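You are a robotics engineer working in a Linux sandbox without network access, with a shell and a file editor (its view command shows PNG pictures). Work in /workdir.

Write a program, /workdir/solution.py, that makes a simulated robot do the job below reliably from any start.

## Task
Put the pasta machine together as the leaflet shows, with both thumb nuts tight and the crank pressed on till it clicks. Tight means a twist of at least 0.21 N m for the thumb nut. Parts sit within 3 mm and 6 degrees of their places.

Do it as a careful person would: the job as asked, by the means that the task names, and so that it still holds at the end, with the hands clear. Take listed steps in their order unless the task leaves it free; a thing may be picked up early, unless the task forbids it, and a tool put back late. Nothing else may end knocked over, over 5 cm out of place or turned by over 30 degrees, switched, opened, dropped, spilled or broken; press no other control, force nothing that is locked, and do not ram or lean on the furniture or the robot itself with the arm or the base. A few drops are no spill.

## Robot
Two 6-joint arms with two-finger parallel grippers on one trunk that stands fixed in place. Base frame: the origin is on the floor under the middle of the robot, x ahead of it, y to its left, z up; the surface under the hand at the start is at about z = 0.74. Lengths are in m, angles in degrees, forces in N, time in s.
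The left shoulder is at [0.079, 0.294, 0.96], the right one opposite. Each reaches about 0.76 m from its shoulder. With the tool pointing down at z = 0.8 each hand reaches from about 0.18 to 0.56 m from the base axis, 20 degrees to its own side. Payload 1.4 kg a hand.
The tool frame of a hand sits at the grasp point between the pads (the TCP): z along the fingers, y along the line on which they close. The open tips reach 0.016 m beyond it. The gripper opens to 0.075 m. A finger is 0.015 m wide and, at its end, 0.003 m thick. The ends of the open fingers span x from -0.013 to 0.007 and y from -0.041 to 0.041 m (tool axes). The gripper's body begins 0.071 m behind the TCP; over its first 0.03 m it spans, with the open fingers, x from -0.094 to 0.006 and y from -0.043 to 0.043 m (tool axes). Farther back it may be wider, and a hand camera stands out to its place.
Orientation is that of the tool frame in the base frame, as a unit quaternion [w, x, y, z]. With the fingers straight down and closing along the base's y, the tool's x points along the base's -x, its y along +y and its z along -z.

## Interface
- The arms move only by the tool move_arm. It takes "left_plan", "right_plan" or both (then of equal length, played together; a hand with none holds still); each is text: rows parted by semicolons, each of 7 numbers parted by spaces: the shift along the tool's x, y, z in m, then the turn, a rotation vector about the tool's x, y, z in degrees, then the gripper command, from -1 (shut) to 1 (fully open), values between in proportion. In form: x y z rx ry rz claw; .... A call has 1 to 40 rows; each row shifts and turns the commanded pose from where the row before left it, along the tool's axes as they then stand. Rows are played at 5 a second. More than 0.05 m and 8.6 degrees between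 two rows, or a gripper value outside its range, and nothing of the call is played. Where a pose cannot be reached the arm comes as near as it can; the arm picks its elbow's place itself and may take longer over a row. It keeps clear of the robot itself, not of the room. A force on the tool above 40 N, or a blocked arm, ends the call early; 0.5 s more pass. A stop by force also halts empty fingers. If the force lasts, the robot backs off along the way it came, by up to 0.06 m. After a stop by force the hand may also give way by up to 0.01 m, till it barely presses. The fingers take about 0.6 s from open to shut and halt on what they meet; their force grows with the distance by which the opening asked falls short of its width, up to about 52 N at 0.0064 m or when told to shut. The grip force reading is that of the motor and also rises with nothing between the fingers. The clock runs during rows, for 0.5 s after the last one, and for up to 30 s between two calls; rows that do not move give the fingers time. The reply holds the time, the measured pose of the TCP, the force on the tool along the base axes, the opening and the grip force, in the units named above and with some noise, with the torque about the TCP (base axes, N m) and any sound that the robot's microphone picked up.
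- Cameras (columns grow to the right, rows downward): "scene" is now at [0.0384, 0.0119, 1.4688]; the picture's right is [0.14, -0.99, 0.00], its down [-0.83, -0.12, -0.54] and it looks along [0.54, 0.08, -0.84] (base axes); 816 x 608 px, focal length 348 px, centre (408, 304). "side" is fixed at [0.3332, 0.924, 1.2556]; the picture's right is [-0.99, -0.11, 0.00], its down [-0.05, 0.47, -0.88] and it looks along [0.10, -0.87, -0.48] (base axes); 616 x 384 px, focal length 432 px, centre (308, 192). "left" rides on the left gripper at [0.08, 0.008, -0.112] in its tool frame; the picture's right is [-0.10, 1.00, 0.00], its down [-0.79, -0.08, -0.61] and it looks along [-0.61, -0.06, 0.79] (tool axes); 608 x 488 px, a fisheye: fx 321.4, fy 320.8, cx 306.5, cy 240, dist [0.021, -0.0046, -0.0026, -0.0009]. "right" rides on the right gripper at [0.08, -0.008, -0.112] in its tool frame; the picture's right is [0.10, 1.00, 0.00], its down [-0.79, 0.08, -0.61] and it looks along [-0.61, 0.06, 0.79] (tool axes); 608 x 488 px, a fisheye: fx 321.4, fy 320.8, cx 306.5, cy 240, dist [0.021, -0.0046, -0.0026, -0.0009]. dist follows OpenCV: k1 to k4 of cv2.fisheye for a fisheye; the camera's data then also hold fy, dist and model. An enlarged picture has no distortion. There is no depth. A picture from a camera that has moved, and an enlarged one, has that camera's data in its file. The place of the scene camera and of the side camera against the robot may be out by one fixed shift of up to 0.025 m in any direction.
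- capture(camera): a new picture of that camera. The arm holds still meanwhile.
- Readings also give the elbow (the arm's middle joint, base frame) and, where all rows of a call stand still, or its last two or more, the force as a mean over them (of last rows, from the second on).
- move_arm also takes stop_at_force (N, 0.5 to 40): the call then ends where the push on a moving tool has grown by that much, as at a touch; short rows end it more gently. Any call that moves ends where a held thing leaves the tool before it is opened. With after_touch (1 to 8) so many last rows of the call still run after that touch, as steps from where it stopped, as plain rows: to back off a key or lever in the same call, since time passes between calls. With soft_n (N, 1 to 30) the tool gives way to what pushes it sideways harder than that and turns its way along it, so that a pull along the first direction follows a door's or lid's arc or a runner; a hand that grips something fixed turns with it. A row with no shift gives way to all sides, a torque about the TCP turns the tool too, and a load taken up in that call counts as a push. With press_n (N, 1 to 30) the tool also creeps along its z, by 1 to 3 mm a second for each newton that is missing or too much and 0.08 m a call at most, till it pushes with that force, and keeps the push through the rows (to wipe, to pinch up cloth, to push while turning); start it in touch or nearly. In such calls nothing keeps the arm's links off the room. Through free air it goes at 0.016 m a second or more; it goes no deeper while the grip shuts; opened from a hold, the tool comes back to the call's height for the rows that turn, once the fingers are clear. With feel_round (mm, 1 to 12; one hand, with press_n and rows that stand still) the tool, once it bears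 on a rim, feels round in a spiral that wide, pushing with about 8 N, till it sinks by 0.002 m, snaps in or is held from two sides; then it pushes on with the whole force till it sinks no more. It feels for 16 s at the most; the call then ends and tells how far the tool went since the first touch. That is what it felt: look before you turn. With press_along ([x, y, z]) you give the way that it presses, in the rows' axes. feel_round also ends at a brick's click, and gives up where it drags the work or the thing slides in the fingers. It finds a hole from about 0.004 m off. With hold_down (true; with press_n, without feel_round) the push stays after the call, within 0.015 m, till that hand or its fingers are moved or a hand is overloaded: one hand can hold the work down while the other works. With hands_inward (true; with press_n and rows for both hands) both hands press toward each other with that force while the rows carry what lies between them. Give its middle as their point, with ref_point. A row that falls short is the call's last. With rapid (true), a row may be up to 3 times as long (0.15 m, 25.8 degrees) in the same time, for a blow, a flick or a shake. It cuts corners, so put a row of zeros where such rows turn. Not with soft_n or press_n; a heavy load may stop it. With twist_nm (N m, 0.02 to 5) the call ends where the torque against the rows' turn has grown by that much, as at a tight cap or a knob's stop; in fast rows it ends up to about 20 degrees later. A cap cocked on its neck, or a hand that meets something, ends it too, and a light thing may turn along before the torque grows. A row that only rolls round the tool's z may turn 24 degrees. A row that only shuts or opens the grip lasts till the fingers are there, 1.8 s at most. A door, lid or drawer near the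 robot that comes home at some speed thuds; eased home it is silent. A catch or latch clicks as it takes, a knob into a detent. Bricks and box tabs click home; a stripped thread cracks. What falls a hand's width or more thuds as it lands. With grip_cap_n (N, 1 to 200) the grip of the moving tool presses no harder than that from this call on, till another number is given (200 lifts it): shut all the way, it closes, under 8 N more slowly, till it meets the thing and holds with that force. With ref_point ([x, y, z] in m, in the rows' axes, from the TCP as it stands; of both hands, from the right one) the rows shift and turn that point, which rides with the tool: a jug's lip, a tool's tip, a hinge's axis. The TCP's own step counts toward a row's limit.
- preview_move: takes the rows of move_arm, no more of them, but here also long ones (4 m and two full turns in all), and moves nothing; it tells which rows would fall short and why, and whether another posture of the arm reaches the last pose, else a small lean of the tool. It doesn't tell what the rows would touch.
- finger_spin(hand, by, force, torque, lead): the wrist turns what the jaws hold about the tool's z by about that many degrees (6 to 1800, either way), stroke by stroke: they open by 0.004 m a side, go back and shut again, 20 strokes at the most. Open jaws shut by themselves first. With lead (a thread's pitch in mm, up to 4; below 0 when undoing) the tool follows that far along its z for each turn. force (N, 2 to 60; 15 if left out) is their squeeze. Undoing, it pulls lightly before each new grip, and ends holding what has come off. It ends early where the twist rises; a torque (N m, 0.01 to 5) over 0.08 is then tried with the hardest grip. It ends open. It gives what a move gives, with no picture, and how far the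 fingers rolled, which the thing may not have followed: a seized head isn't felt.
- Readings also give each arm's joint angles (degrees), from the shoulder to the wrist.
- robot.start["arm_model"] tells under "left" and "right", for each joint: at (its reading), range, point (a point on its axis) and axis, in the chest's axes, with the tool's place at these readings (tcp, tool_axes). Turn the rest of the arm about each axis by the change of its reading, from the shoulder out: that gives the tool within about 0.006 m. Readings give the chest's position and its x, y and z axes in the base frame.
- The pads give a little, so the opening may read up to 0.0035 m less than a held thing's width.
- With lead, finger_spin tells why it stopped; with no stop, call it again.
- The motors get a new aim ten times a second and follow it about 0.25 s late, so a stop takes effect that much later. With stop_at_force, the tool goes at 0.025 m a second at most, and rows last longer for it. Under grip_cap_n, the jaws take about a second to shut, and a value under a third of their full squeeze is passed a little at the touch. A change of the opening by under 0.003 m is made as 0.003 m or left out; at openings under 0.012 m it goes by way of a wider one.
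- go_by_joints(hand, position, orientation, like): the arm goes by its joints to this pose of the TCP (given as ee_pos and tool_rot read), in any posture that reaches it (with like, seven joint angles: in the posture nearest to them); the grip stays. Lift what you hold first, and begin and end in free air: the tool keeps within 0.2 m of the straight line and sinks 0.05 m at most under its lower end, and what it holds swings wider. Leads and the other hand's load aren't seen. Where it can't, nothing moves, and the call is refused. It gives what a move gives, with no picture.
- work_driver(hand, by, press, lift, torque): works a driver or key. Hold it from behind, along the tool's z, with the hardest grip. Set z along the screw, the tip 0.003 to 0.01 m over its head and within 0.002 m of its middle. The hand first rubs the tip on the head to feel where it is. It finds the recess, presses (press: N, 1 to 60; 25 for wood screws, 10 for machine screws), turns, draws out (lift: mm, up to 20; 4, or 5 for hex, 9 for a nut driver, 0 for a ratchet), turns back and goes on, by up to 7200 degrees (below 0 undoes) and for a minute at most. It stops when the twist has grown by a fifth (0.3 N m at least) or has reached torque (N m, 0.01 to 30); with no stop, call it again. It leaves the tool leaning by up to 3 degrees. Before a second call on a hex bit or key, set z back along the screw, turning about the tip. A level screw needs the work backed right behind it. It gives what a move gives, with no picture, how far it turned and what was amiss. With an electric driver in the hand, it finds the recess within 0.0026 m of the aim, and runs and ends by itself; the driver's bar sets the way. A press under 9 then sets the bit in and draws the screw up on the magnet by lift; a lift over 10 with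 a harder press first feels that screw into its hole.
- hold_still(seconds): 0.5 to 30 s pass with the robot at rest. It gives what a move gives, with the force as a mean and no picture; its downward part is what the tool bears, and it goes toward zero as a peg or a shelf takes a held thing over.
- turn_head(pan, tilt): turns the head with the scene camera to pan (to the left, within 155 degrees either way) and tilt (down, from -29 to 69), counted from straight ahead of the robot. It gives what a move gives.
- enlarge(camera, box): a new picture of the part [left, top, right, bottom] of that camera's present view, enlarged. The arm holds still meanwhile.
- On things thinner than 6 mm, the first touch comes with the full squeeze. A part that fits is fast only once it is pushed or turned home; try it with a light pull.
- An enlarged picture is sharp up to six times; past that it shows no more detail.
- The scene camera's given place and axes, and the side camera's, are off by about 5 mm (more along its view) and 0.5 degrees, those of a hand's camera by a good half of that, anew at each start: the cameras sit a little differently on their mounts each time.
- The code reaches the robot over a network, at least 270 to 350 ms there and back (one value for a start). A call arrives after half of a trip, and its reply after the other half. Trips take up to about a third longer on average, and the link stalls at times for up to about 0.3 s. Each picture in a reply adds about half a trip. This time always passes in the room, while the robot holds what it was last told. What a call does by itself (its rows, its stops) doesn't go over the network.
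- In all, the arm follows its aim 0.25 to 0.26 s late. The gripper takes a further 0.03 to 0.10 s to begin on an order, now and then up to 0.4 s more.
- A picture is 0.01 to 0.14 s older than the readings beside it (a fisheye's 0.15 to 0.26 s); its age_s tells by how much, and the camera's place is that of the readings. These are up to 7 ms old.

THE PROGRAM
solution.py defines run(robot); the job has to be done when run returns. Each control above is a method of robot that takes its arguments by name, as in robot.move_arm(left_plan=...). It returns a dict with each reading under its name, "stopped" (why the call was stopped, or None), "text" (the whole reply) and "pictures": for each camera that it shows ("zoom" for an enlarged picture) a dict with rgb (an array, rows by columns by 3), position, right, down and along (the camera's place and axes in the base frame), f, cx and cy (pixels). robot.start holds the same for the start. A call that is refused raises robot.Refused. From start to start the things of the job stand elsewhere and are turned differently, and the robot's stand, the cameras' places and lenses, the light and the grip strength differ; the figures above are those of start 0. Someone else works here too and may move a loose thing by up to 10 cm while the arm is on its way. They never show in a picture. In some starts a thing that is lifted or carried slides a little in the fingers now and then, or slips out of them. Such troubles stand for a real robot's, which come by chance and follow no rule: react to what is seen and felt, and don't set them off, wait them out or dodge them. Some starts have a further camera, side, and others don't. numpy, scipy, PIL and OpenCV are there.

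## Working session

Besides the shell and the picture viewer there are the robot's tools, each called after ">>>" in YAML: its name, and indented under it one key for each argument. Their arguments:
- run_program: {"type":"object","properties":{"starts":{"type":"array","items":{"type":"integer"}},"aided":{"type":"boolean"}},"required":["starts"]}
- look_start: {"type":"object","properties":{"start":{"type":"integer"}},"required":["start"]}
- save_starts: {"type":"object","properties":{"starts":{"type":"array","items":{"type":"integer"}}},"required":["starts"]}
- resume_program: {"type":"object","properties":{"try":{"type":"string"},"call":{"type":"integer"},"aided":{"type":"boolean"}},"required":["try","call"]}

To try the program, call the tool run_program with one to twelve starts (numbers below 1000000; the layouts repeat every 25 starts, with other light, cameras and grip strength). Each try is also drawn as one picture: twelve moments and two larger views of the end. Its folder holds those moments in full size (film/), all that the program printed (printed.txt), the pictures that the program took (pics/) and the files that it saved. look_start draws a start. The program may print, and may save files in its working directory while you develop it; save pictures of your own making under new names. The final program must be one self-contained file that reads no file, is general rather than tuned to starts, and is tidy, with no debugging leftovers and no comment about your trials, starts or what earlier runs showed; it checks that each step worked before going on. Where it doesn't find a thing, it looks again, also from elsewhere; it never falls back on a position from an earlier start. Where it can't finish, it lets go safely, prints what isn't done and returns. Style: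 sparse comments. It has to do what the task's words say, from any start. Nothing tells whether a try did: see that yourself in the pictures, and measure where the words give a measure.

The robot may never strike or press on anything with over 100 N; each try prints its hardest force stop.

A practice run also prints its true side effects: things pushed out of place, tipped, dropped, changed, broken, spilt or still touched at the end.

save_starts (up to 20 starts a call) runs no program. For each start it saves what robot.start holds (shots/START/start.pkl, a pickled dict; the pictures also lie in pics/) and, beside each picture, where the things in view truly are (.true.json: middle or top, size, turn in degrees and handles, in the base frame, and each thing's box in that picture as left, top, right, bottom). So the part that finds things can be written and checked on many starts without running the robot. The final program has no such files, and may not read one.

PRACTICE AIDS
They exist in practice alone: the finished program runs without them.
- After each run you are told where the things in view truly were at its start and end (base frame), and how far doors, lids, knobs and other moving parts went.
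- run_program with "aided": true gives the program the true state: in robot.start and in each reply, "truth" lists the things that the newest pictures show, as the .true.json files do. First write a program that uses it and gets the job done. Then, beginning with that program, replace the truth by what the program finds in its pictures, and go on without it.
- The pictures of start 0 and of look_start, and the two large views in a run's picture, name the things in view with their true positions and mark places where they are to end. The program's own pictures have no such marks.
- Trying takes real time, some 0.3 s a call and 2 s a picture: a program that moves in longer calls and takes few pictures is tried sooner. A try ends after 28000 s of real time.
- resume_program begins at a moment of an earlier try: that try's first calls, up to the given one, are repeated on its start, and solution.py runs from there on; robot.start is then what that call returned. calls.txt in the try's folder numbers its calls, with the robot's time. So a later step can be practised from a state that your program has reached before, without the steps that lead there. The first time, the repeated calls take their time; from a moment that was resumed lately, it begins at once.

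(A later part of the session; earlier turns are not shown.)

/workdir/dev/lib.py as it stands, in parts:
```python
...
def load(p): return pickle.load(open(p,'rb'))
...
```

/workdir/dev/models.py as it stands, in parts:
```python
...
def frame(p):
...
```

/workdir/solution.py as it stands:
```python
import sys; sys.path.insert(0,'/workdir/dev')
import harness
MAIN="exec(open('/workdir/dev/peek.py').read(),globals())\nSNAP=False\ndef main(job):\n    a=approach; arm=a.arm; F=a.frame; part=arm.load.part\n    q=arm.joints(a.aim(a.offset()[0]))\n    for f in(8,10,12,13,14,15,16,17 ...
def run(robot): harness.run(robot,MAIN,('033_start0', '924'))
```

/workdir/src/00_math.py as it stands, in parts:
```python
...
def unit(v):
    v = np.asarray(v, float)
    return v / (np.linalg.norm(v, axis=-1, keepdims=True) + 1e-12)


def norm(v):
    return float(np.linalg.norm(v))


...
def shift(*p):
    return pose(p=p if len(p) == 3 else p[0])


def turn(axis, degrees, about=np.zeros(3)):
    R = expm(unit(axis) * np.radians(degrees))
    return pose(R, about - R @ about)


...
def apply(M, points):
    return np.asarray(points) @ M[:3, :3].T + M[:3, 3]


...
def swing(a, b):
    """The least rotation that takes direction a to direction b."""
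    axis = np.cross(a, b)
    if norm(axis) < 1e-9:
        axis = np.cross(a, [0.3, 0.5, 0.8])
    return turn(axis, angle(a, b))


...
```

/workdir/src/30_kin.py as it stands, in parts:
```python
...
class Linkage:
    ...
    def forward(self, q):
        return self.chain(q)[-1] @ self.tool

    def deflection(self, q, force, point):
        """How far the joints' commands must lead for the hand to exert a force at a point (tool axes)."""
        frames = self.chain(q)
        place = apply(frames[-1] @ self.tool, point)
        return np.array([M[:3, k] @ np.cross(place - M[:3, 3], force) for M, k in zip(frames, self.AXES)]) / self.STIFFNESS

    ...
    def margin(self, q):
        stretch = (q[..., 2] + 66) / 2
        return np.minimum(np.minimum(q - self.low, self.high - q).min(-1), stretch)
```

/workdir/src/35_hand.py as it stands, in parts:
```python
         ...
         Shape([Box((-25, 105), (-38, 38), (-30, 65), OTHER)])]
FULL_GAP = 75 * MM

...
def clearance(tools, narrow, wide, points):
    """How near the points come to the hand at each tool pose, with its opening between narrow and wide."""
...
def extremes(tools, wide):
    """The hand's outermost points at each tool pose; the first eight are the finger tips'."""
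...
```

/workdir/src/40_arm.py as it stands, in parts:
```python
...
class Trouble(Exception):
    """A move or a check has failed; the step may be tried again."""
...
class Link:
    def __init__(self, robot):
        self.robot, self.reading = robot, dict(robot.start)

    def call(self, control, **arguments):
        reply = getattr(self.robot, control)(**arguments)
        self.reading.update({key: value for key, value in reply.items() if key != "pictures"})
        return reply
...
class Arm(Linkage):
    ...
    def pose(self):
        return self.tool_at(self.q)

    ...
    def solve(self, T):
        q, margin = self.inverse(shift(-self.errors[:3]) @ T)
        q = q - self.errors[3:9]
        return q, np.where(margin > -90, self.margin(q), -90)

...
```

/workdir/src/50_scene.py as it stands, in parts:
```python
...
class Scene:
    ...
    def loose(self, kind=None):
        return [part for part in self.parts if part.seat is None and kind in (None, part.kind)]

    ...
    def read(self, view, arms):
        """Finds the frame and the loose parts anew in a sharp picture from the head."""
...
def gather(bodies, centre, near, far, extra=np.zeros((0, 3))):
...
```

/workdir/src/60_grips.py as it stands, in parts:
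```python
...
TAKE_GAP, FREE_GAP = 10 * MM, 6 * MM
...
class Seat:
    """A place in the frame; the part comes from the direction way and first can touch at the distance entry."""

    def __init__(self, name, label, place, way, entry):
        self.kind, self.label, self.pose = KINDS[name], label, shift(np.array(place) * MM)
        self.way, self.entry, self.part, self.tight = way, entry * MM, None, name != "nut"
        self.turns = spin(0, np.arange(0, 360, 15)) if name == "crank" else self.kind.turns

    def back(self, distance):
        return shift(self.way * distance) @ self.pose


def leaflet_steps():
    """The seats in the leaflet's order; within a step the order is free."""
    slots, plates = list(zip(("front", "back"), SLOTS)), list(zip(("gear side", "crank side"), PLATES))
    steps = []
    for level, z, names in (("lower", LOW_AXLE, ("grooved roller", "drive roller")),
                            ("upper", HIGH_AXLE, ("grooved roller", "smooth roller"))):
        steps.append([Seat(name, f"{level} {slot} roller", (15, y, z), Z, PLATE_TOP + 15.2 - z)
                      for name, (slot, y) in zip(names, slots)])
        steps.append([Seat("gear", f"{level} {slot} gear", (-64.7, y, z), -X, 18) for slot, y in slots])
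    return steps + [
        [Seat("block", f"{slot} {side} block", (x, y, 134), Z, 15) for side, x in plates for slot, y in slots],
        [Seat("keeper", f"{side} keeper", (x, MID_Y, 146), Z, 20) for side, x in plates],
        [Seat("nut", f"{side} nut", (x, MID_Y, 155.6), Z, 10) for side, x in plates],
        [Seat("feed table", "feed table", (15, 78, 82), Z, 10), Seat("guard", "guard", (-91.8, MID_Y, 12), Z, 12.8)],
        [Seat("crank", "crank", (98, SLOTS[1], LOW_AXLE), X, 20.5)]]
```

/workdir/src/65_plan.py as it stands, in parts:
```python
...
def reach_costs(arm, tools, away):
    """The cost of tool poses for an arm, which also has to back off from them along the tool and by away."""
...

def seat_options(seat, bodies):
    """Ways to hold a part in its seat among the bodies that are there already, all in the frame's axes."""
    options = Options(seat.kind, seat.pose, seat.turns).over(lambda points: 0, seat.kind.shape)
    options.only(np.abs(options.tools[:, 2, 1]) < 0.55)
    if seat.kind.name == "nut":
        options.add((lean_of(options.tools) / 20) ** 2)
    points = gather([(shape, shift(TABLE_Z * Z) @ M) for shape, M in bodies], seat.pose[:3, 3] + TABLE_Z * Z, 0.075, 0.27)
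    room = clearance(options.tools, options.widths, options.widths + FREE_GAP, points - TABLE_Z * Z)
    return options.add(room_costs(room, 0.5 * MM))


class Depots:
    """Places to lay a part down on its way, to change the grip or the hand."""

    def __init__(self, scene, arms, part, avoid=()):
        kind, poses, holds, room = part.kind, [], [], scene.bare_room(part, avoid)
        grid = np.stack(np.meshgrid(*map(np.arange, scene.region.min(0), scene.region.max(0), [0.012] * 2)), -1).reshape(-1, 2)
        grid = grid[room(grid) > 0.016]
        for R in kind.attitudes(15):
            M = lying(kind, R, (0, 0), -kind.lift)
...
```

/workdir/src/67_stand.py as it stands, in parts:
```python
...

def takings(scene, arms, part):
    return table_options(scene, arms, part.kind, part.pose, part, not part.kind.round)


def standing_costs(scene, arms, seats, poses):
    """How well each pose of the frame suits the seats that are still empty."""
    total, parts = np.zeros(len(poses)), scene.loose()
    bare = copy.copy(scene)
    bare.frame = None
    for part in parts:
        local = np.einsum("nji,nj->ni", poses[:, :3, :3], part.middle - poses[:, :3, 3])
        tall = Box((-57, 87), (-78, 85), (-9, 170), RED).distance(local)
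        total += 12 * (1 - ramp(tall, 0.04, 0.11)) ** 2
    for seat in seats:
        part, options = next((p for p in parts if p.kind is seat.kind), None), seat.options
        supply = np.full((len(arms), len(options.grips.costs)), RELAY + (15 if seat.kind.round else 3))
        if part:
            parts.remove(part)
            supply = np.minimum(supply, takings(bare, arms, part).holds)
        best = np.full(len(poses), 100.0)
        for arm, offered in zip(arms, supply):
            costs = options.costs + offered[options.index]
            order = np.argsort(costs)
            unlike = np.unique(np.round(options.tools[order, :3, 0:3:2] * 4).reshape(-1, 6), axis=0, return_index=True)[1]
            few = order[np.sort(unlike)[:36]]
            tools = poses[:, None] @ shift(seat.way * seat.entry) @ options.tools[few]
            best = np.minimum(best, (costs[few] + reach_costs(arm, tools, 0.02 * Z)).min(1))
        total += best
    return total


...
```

View /workdir/tmp/m.png

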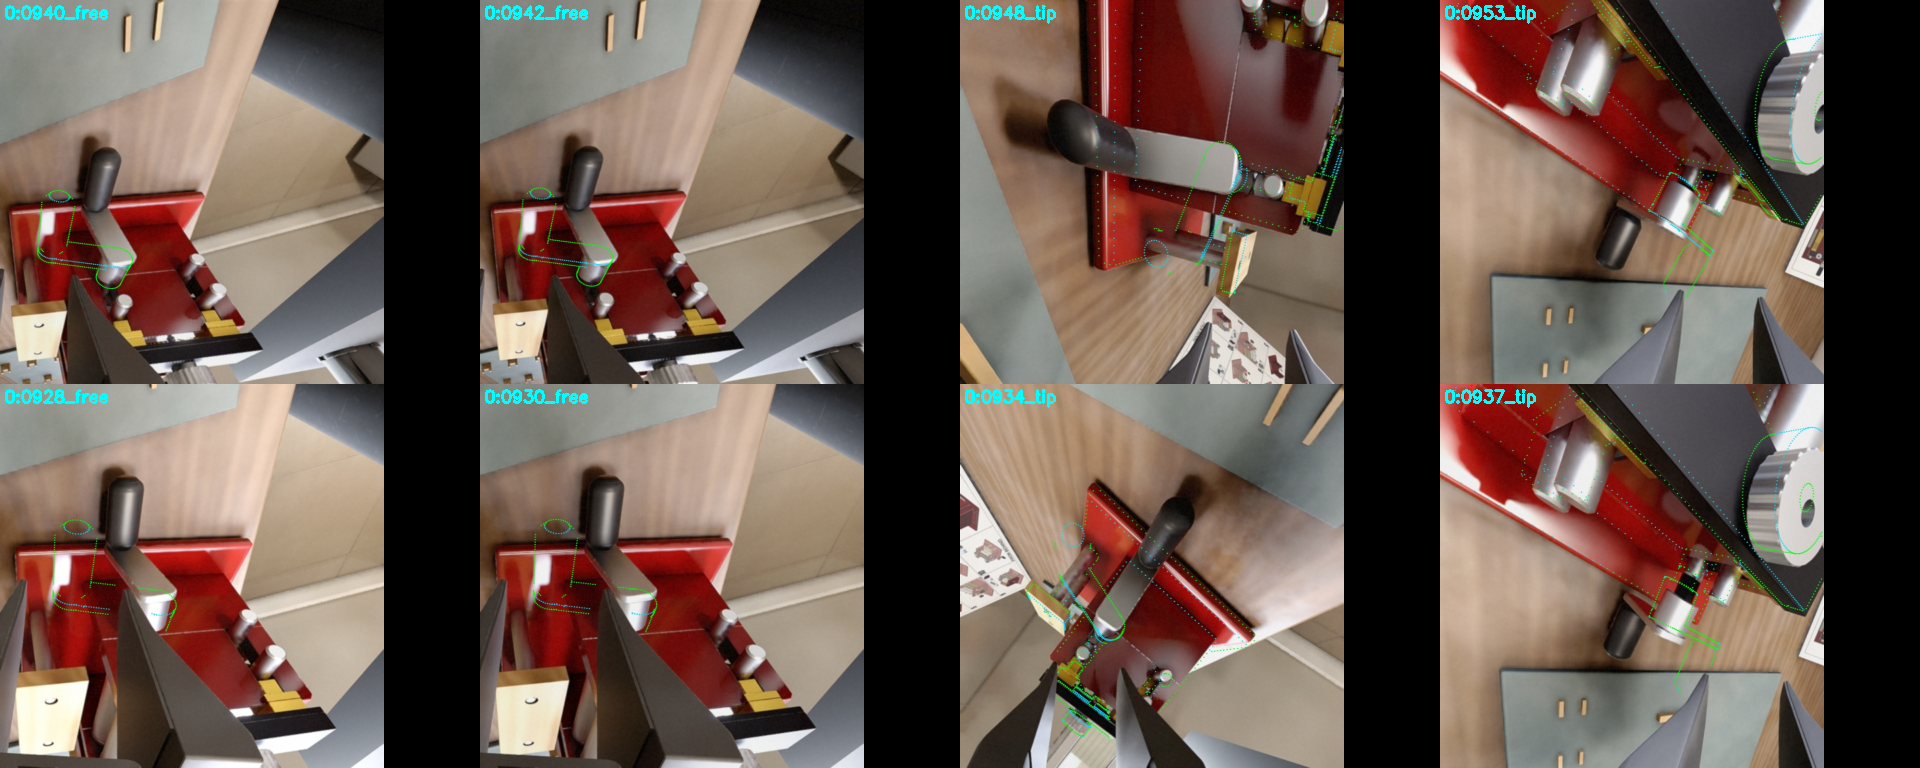

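```bash
cd /workdir
cat src/30_kin.py; sed -n 110,195p src/10_shape.py; cat dev/fakesim.py; cat dev/build.py
```

```text
# ---------------------------------------------------------------- arm geometry

def spin(k, angles):
    """Rotations about axis k, one for each angle (degrees), as poses."""
    c, s = np.cos(np.radians(angles)), np.sin(np.radians(angles))
    i, j = (k + 1) % 3, (k + 2) % 3
    M = np.zeros(np.shape(angles) + (4, 4))
    M[..., k, k] = M[..., 3, 3] = 1
    M[..., i, i], M[..., j, j], M[..., j, i], M[..., i, j] = c, c, s, -s
    return M


class Linkage:
    """Six joints in degrees: swing, shoulder, elbow, wrist pitch, wrist yaw and roll."""

    SHOULDER, UPPER, FORE, WRIST, TCP = 0.02, 0.264, (0.245, 0.06), 0.074, (0.044, 0, 0.1663)
    AXES = (2, 1, 1, 1, 2, 0)
    LISTED = [0, 1, 3, 4, 5, 6]
    STIFFNESS = np.radians([80, 80, 80, 10, 10, 10])

    def __init__(self, start, name):
        model, side = start["arm_model"][name], 1 if name == "right" else -1
        self.base = np.r_[model["point"][0][:2], model["point"][1][2]] + np.round(start["chest position"], 3)
        self.signs, self.zeros = np.array([side, 1, 1, 1, -side, side]), np.array([0, 0, 90, 0, 90, 0])
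        self.low, self.high = np.sort([self.from_listed(ends) for ends in np.array(model["range"]).T], axis=0)
        self.links = [shift(self.base), shift(self.SHOULDER, 0, 0), shift(0, 0, self.UPPER),
                      shift(self.FORE[0], 0, self.FORE[1]), shift(self.WRIST, 0, 0), np.eye(4)]
        self.tool = turn(Y, 90) @ shift(self.TCP)

    def from_listed(self, angles):
        return (np.asarray(angles)[self.LISTED] - self.zeros) * self.signs

    def chain(self, q):
        frames = [np.eye(4)]
        for i, (link, k) in enumerate(zip(self.links, self.AXES)):
            frames.append(frames[-1] @ link @ spin(k, q[..., i]))
        return frames[1:]

    def forward(self, q):
        return self.chain(q)[-1] @ self.tool

    def deflection(self, q, force, point):
        """How far the joints' commands must lead for the hand to exert a force at a point (tool axes)."""
        frames = self.chain(q)
        place = apply(frames[-1] @ self.tool, point)
        return np.array([M[:3, k] @ np.cross(place - M[:3, 3], force) for M, k in zip(frames, self.AXES)]) / self.STIFFNESS

    def inverse(self, T):
        """Joint angles for tool poses, and how many degrees they keep from the joints' ends."""
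        wrist = T[..., :3, 3] - T[..., :3, :3] @ self.TCP - self.base
        swung = np.degrees(np.arctan2(wrist[..., 1], wrist[..., 0]))
        R = spin(2, -swung)[..., :3, :3] @ T[..., :3, :3]
        y, z = R[..., 1], R[..., 2]
        pitch = np.arctan2(-z[..., 2], z[..., 0])
        out = np.hypot(wrist[..., 0], wrist[..., 1]) - self.SHOULDER - self.WRIST * np.cos(pitch)
        up = wrist[..., 2] + self.WRIST * np.sin(pitch)
        span, fore = np.hypot(out, up), np.hypot(*self.FORE)
        cosine = (self.UPPER ** 2 + span ** 2 - fore ** 2) / (2 * self.UPPER * span)
        shoulder = np.arctan2(out, up) - np.arccos(np.clip(cosine, -1, 1))
        slope = (np.arctan2(self.UPPER * np.cos(shoulder) - up, out - self.UPPER * np.sin(shoulder))
                 + np.arctan2(self.FORE[1], self.FORE[0]))
        top = np.stack([np.sin(pitch), 0 * pitch, np.cos(pitch)], -1)
        roll = np.arctan2((y * top).sum(-1), (y * np.cross(top, z)).sum(-1))
        angles = [shoulder, slope - shoulder, pitch - slope, np.arcsin(np.clip(z[..., 1], -1, 1)), roll]
        q = wrap(np.stack([swung, *np.degrees(angles)], -1))
        return q, np.where(cosine < 1, self.margin(q), -90)

    def margin(self, q):
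        stretch = (q[..., 2] + 66) / 2
        return np.minimum(np.minimum(q - self.low, self.high - q).min(-1), stretch)
        return self.at(phi[:, None], s[None]).reshape(-1, 3)


class Taper:
    """The solid between two rectangles, each given as (xs, ys, z)."""

    def __init__(self, first, second, material):
        self.vertices = np.array([[(xs[i], ys[j], z) for i, j in ((0, 0), (1, 0), (1, 1), (0, 1))]
                                  for xs, ys, z in (first, second)], float) * MM
        a, b = self.vertices
        self.lines = [(ring[i - 1], ring[i]) for ring in (a, b) for i in range(4)] + list(zip(a, b))
        faces = [(a[0], a[1], a[2]), (b[0], b[1], b[2])] + [(a[i - 1], a[i], b[i]) for i in range(4)]
        normals = unit([np.cross(q - p, r - p) for p, q, r in faces])
        offsets = (normals * [p for p, _, _ in faces]).sum(1)
        sign = np.sign(offsets - normals @ self.vertices.mean((0, 1)))
        self.normals, self.offsets = normals * sign[:, None], offsets * sign
        self.lo, self.hi, self.material = self.vertices.min((0, 1)), self.vertices.max((0, 1)), material

    def cast(self, eye, rays):
        slope = rays @ self.normals.T
        t = (self.offsets - self.normals @ eye) / np.where(slope == 0, 1e-12, slope)
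        enter, leave = np.where(slope < 0, t, -np.inf), np.where(slope < 0, np.inf, t).min(1)
        t = enter.max(1)
        return np.where((t < leave) & (t > 0), t, np.inf), self.normals[enter.argmax(1)]

    def distance(self, points):
        return np.maximum((points @ self.normals.T - self.offsets).max(1), Box.distance(self, points))

    def edges(self, eye, spacing):
        for a, b in self.lines:
            n = int(np.ceil(norm(b - a) / spacing))
            yield a + np.outer((np.arange(n) + 0.5) / n, b - a), np.tile(unit(b - a), (n, 1))

    def skin(self, spacing):
        rings = np.linspace(*self.vertices, int((self.hi[2] - self.lo[2]) / spacing) + 2)
        return np.vstack([np.linspace(ring[i - 1], ring[i], int(norm(ring[i] - ring[i - 1]) / spacing) + 1,
                                      endpoint=False) for ring in rings for i in range(4)])


class Moved:
    def __init__(self, solid, offset):
        self.solid, self.offset, self.material = solid, offset, solid.material
        self.lo, self.hi = solid.lo + offset, solid.hi + offset

    def cast(self, eye, rays):
        return self.solid.cast(eye - self.offset, rays)

    def edges(self, eye, spacing):
        return ((points + self.offset, tangents) for points, tangents in self.solid.edges(eye - self.offset, spacing))


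class Shape:
    def __init__(self, solids, roughness=0.0):
        self.solids, self.roughness = solids, roughness * MM
        self.lo, self.hi = np.min([s.lo for s in solids], 0), np.max([s.hi for s in solids], 0)
        self.bound = Box(*np.c_[self.lo, self.hi] / MM + [-0.5, 0.5], OTHER)
        self.corners = np.array(list(itertools.product(*zip(self.lo, self.hi))))
        self.middle, self.size = (self.lo + self.hi) / 2, norm(self.hi - self.lo)
        self.girth, self.skins = np.sort(self.hi - self.lo)[1], {}

    def cast(self, eye, rays):
        """Depth, normal and material where each ray first meets the shape."""
        depth, normal, material = np.full(len(rays), np.inf), np.zeros_like(rays), np.full(len(rays), OTHER)
        rays = np.where(np.abs(rays) < 1e-9, 1e-9, rays)
        inside = self.bound.distance(eye[None])[0] < 0
        index = np.flatnonzero(np.isfinite(self.bound.cast(eye, rays)[0]) | inside)
        rays = rays[index]
        for solid in self.solids if len(index) else ():
            t, n = solid.cast(eye, rays)
            nearer = t < depth[index]
            hit = index[nearer]
            depth[hit], normal[hit], material[hit] = t[nearer], n[nearer], solid.material
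        return depth, normal, material

    def distance(self, points):
        return np.min([s.distance(points) for s in self.solids if s.material != HOLE], 0)

    def edges(self, eye, spacing):
        points, tangents = zip(*(e for s in self.solids for e in s.edges(eye, spacing)))
        return np.vstack(points), np.vstack(tangents)

    def skin(self, spacing=4 * MM):
        if spacing not in self.skins:
            points = np.vstack([s.skin(spacing) for s in self.solids if s.material != HOLE])
            self.skins[spacing] = points[self.distance(points) > -0.3 * MM]
        return self.skins[spacing]
"""kinematic stand-in for the robot with stubbed vision: catches logic errors offline. usage: fakesim.py layout main"""
import lib, traceback
from lib import *
cv2.setNumThreads(1); Linkage.STIFFNESS=Linkage.STIFFNESS*1e6
class Sim:
    class Refused(Exception): pass
    def __init__(s,n):
        s.start=load(f'/workdir/shots/{n}/start.pkl'); s.truth=load(f'/workdir/data/scene{n}.pkl'); s.r={k:v for k,v in s.start.items() if k!='pictures'}
        s.L={h:Linkage(s.start,h) for h in('left','right')}; s.q={h:s.L[h].from_listed(s.start[h+'_joint angles']) for h in s.L}; s.held={}; s.gap={h:.075 for h in s.L}; s.n=0; s.t=0
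        s.frame=Part(KINDS['frame'],s.truth.frame); s.things=[s.frame]+s.truth.parts; s.cmd={h:s.L[h].forward(s.q[h]) for h in s.L}; s.worst=[]
    def out(s,**k):
        s.n+=1
        for h,L in s.L.items():
            T=L.forward(s.q[h]); a=np.zeros(7); a[L.LISTED]=s.q[h]*L.signs+L.zeros
            s.r.update({h+'_ee_pos':T[:3,3],h+'_tool_rot':np.roll(Rotation.from_matrix(T[:3,:3]).as_quat(),1),h+'_joint angles':a,h+'_finger_gap':s.gap[h]})
        return {**s.r,'stopped':None,'text':'','time':s.t,**k}
    def move_arm(s,**k):
        extra={}
        for h,L in s.L.items():
            rows=[np.array(r.split(),float) for r in k.get(h+'_plan','').split(';') if r.strip()]; assert len(rows)<=40; s.t+=.2*len(rows)+.4
            for r in rows:
                assert norm(r[:3])<=.05*(1+2*k.get('rapid',0)) and norm(r[3:6])<=8.6*(1+2*k.get('rapid',0)), r
                s.cmd[h]=s.cmd[h]@twist(np.r_[r[:3],np.radians(r[3:6])]); q,m=L.inverse(s.cmd[h])
                if m<-.5: extra['out of reach']=1; print('REACH',s.n,q); s.cmd[h]=L.forward(s.q[h]); break
                if 'stop_at_force' in k or 'press_n' in k or s.contact(h,q): continue
                s.q[h]=q; T=s.cmd[h]; want=(r[6]+1)/2*.075
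                if h in s.held:
                    p,rel=s.held[h]; old=p.pose; p.pose=T@rel
                    if p is s.frame:
                        p.pose=levelled(p.pose)
                        for o in s.things[1:]:
                            if FRAME.bound.distance(apply(inv(old),[o.middle]))[0]<0: o.pose=p.pose@inv(old)@o.pose
                    if want>s.gap[h]+.001: del s.held[h]; s.gap[h]=want
                    continue
                for p in s.things if want<s.gap[h] else ():
                    if p is not s.frame and not p.kind.round and p.kind.shape.bound.distance(apply(inv(p.pose),[apply(T,[0,0,.01])]))[0]<.004:
                        ax=[a for a in (*p.pose[:3,:2].T,*-p.pose[:3,:2].T)]; a=max(ax,key=lambda a:a@T[:3,1]); c=apply(T,[0,0,.01]); p.pose=shift(c)@swing(a,T[:3,1])@shift(-c)@p.pose
                    P=apply(inv(T)@p.pose,p.kind.shape.skin(2*MM)); P=P[(np.abs(P[:,0])<.007)&(P[:,2]<.016)&(P[:,2]>-.02)&(np.abs(P[:,1])<s.gap[h]/2)]
                    if len(P) and np.ptp(P[:,1])>want: s.gap[h]=np.ptp(P[:,1])-.001; s.held[h]=(p,shift(0,-(P[:,1].max()+P[:,1].min())/2,0)@inv(T)@p.pose); break
                else: s.gap[h]=want
        return s.out(**extra)
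    def contact(s,h,q): return False
    def hold_still(s,seconds): s.t+=seconds; return s.out()
    def finger_spin(s,hand,**k): s.held.pop(hand,0); s.gap[hand]+=.008; return s.out(stopped='twist',text='the twist rose')
    def capture(s,camera): return s.out(pictures={camera:s.start['pictures'][camera]})
    def enlarge(s,camera,box): return s.out(pictures={'zoom':s.start['pictures'][camera]})
def install(sim,job):
    def nearest(view,shape,M):
        W=np.eye(4)
        for a in job.arms:
            if gap(view.pose,inv(a.pose)@a.camera_at(a.q))[0]<1e-4: W=inv(a.pose)
        c=[(norm(apply(W,p.middle)-apply(M,shape.middle)),i) for i,p in enumerate(sim.things) if p.kind.shape is shape]; d,i=min(c); p=sim.things[i]
        return Fit(p.kind.nearest(W@p.pose,M),.8,9,np.eye(6)*1e8) if d<.02 else Fit(M,.1,0,np.eye(6))
    lib.refine=lib.fit=lambda view,shape,M,*a,**k: nearest(view,shape,M)
    lib.agreement=lambda *a: .9
    def search(view,kind,count,region,floor,known,tilt=8):
        return [(.8,p.pose) for p in sim.things if p.kind is kind and within(region,p.middle) and not overlaps(kind.shape,p.pose,known)]
    lib.search=search; lib.stitch=lambda link,c: link.picture('scene')
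    def bench(sc,p):
        for k in('frame','eye','white','bench','region','mats','fixtures'): setattr(sc,k,getattr(sim.truth,k))
        return True
    Scene.find_bench=bench
    def table(sc,view,arms):
        sc.cloth=sim.truth.cloth; g=2*MM; ax=np.arange(-.7,.7,g); c=sc.region.mean(0); P=np.stack(np.meshgrid(c[0]+ax,c[1]+ax,[MAT_Z]),-1)[:,:,0]
        step=cv2.morphologyEx(np.float32(sc.floor(P)),cv2.MORPH_GRADIENT,np.ones((3,3)))>MM; bare=np.uint8(within(sc.outline((-.005,.04),.04),P)&~step)
        for q in [*sc.cloth,*(apply(M,[x,0,0]) for k,M in sc.cradles for x in(-.075,0,.075) if k.lift)]: cv2.circle(bare,[int(v) for v in (q[:2]-P[0,0,:2])/g],6,0,-1)
        sc.bare=(bare>0,P[0,0,:2],g)
    Scene.map_table=table; Mover.balance=lambda s,a:None
def go(n,main,verbose=1):
    import harness
    sim=Sim(n); job=getattr(lib,'Job',Handler)(sim); install(sim,job); lib.show=lib.show_survey=lib.mark=lambda *a,**k:None
    log=open(f'/workdir/tmp/fake{n}.txt','w'); lib.note=lambda *a:(log.write(f'{sim.n} '+' '.join(map(harness.fmt,a))+'\n'),log.flush()); t=time.time()
    g=dict(vars(lib)); g['job']=job; g['sim']=sim
    try: exec(main,g)
    except Exception: print(n,traceback.format_exc()[-900:])
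    job.link.robot=None; pickle.dump(job,open(f'/workdir/tmp/fake{n}.pkl','wb'))
    print(n,'calls',sim.n,'simtime',round(sim.t),'cpu',round(time.time()-t),'fitted',len(job.scene.fitted()),flush=True)
def _go(n): go(n,sys.argv[2] if len(sys.argv)>2 else 'job.assemble()')
if __name__=='__main__':
    from multiprocessing import Pool
    Pool(2,maxtasksperchild=1).map(_go,eval(sys.argv[1]),1)
import glob,sys,re
def source():
    s='\n\n'.join(open(f).read().rstrip('\n')+'\n' for f in sorted(glob.glob('/workdir/src/*.py')))
    return ''.join(l for l in s.splitlines(True) if not l.rstrip().endswith('#dev'))
if __name__=='__main__':
    if len(sys.argv)>1:   # dev build: python3 dev/build.py "main expr or file" [resume try] [call]
        main=open(sys.argv[1]).read() if sys.argv[1].endswith('.py') else 'def main(job): '+sys.argv[1]
        res=tuple(sys.argv[2:4]) or None
        open('/workdir/solution.py','w').write(f"import sys; sys.path.insert(0,'/workdir/dev')\nimport harness\nMAIN={main!r}\ndef run(robot): harness.run(robot,MAIN,{res!r})\n")
    else: open('/workdir/solution.py','w').write(source())
```

```bash
cd /workdir; python3 - <<'EOF'
def sub(f,a,b,n=1):
    s=open(f).read(); assert a in s,(f,a); open(f,'w').write(s.replace(a,b,n))
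sub('src/30_kin.py','''        place = apply(frames[-1] @ self.tool, point)
        return np.array([M[:3, k] @ np.cross(place - M[:3, 3], force) for M, k in zip(frames, self.AXES)]) / self.STIFFNESS
''','''        place = (frames[-1] @ self.tool @ np.r_[point, 1])[..., :3]
        torques = [(M[..., :3, k] * np.cross(place - M[..., :3, 3], force)).sum(-1) for M, k in zip(frames, self.AXES)]
        return np.stack(torques, -1) / self.STIFFNESS
''')
sub('src/35_hand.py','FULL_GAP = 75 * MM','FULL_GAP, TIP = 75 * MM, 16 * MM * Z')
sub('src/40_arm.py','''        self.robot, self.reading = robot, dict(robot.start)

    def call(self, control, **arguments):
        reply = getattr(self.robot, control)(**arguments)
''','''        self.robot, self.reading, self.clicks = robot, dict(robot.start), 0

    def call(self, control, **arguments):
        try:
            reply = getattr(self.robot, control)(**arguments)
        except self.robot.Refused as refusal:
            raise Trouble(f"{control} was refused: {refusal}") from refusal
        self.clicks += any(sound in str(reply.get("heard")) for sound in ("snap", "click"))
''')
sub('src/60_grips.py','''        self.way, self.entry, self.part, self.tight = way, entry * MM, None, name != "nut"
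''','''        self.way, self.entry, self.stop = way, entry * MM, stop * MM
        self.part, self.fast = None, False
''')
sub('src/60_grips.py','''    """A place in the frame; the part comes from the direction way and first can touch at the distance entry."""

    def __init__(self, name, label, place, way, entry):''','''    """A place in the frame. The part comes from the direction way, first can touch at the distance entry,
    and at the distance stop goes on only by turning or pressing."""

    def __init__(self, name, label, place, way, entry, stop=0.0):''')
sub('src/60_grips.py','(x, MID_Y, 155.6), Z, 10)','(x, MID_Y, 155.6), Z, 10, 6)')
sub('src/60_grips.py','(98, SLOTS[1], LOW_AXLE), X, 20.5)','(99, SLOTS[1], LOW_AXLE), X, 19.5, 7.5)')
sub('src/65_plan.py','''class Depots:''','''class Pokes:
    """Tool poses, in the frame's axes, at which the shut finger tips push on a point (mm) with some force."""

    def __init__(self, points, force, bodies):
        self.force, way, self.tools = force, unit(force), np.zeros((0, 4, 4))
        turns = np.array([swing(Z, way) @ turn(Z, side) @ turn(Y, lean) @ turn(Z, roll) for lean in range(0, 46, 15)
                          for side in range(0, 360, 30 if lean else 360) for roll in range(0, 360, 30)])
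        tips = TIP + np.clip(4 * way @ turns[:, :3, :3], -1, 1) * (6.5 * MM, 3 * MM, 0)
        for point in np.array(points) * MM:
            tools = shift(point) @ turns @ np.array([shift(-tip) for tip in tips])
            around = points_round(bodies, point)
            room = clearance(shift(-8 * MM * way) @ tools, 0, 0, around)
            free = (room > 6 * MM) & (extremes(tools, 0)[..., 2].min(1) > 0.02)
            self.tools = np.vstack([self.tools, tools[free]])

    def costs(self, arm, F, step=1):
        """The cost of each tool pose at each pose F of the frame; the soft joints must not give too far."""
        tools, forces = np.broadcast_arrays(F[:, None] @ self.tools[::step], (F[:, :3, :3] @ self.force)[:, None, None, :, None][:, :, 0])
        return tools


class Depots:''')
s=open('src/65_plan.py').read()
a=s.index('    def costs(self, arm, F, step=1)'); b=s.index('class Depots:')
s=s[:a]+'''    def costs(self, arm, frames, step=1):
        """The cost of each tool pose at each pose of the frame; the soft joints must not give too far."""
        tools = frames[:, None] @ self.tools[::step]
        costs = reach_costs(arm, tools, np.zeros(3))
        reached = np.isfinite(costs)
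        q = arm.solve(tools[reached])[0]
        give = arm.deflection(q, (frames[:, :3, :3] @ self.force)[np.nonzero(reached)[0]], TIP)
        travel = np.linalg.norm((arm.forward(q + give) - arm.forward(q))[:, :3, 3], axis=1)
        strain = np.maximum(np.abs(give).max(1, initial=0) / 14, travel / 0.095)
        costs[reached] += 3 * strain ** 3 + 9 * (arm.margin(q + give) < 1)
        return costs


'''+s[b:]
s=s.replace('''    points = gather([(shape, shift(TABLE_Z * Z) @ M) for shape, M in bodies], seat.pose[:3, 3] + TABLE_Z * Z, 0.075, 0.27)
    room = clearance(options.tools, options.widths, options.widths + FREE_GAP, points - TABLE_Z * Z)
''','''    room = clearance(options.tools, options.widths, options.widths + FREE_GAP, points_round(bodies, seat.pose[:3, 3]))
''')
s=s.replace('''def seat_options(seat, bodies):''','''def points_round(bodies, place):
    """Points on bodies that are given in the frame's axes."""
    return gather([(shape, shift(TABLE_Z * Z) @ M) for shape, M in bodies], place + TABLE_Z * Z, 0.075, 0.27) - TABLE_Z * Z


def seat_options(seat, bodies):''')
open('src/65_plan.py','w').write(s)
sub('src/67_stand.py','''def takings(''','''MACHINE = [(FRAME, UPRIGHT), *((seat.kind.shape, seat.pose) for step in leaflet_steps() for seat in step)]
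PRESSES = Pokes([(123.6, SLOTS[1], LOW_AXLE)], -32 * X, MACHINE)
BRACES = Pokes([(x, y, 156) for x in PLATES for y in SLOTS], -22 * Z, MACHINE)


def pressing_costs(arms, frames):
    """For each pose of the frame and each arm, the cost of pressing the crank on while the other arm holds it down."""
    presses = np.array([PRESSES.costs(arm, frames, len(PRESSES.tools) // 70).min(1) for arm in arms])
    braces = np.array([BRACES.costs(arm, frames, len(BRACES.tools) // 40).min(1) for arm in arms])
    return np.minimum(presses, 60) + np.minimum(braces[::-1], 10)


def takings(''')
sub('src/67_stand.py','''    total, parts = np.zeros(len(poses)), scene.loose()
''','''    total, parts = pressing_costs(arms, poses).min(0), scene.loose()
''')
EOF
cd dev; cat > /tmp/a.py <<'EOF'
import time; t=time.time()
from lib import *
print(time.time()-t,len(PRESSES.tools),len(BRACES.tools))
job,_=load('../runs/031_start0/ck/865.pkl'); F=job.scene.frame
for a in job.arms:
    c=PRESSES.costs(a,F[None])[0]; i=c.argmin(); print(a.name,np.isfinite(c).sum(),c.min(),PRESSES.tools[i][:3,[0,2]].T,a.solve(F@PRESSES.tools[i])[0])
    c=BRACES.costs(a,F[None])[0]; i=c.argmin(); print(a.name,np.isfinite(c).sum(),c.min(),BRACES.tools[i][:3,[0,2,3]].T)
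fr=np.array([pose(turn(Z,y),(x,0.0,TABLE_Z)) for x in(.35,.42,.5) for y in range(-180,180,30)])
t=time.time(); print(pressing_costs(job.arms,fr).min(0).reshape(3,-1).round(1),time.time()-t)
print(np.min([PRESSES.costs(a,fr).min(1) for a in job.arms],0).reshape(3,-1).round(1))
EOF
PYTHONPATH=$PYTHONPATH:. python3 /tmp/a.py
```

```text
3.343118667602539 120 1438
left 0 inf [[ 0.  1.  0.]
 [-1.  0.  0.]] [-63.6851 102.5771 -76.9863 153.1982  42.1486  90.2417]
left 515 0.53745260399019 [[-0.0481 -0.9904 -0.1294]
 [-0.2197  0.1369 -0.9659]
 [-0.0501 -0.0533  0.1725]]
right 63 0.5676471648900581 [[ 0.1294 -0.9915  0.0148]
 [-0.9659 -0.1294 -0.2241]] [ 11.4296  47.8134  33.8847 -47.5124  65.6075  60.6024]
right 279 1.2367688684739169 [[ 0.9734 -0.0475 -0.2241]
 [-0.2284 -0.1218 -0.9659]
 [ 0.0792 -0.0538  0.173 ]]
[[ 1.6  2.8  2.2  1.3  3.  60.6 60.5  9.3  2.7  1.7  3.4  2.5]
 [ 1.4  4.7  1.7  3.6  7.6 61.3 61.2 61.9  5.6  2.3  4.   3.5]
 [ 2.   6.7  4.8  6.4 13.1 62.3 62.5 63.2 14.9  7.1  6.2  5.6]] 0.021865367889404297
[[ 0.8  1.8  1.5  0.8  2.4  inf  inf  8.7  1.9  0.9  1.9  1.4]
 [ 0.4  3.4  0.5  1.5  6.4  inf  inf  inf  3.4  0.9  1.8  2. ]
 [ 0.5  4.7  0.7  3.5 10.7  inf  inf  inf  7.8  2.3  0.7  3.1]]
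```

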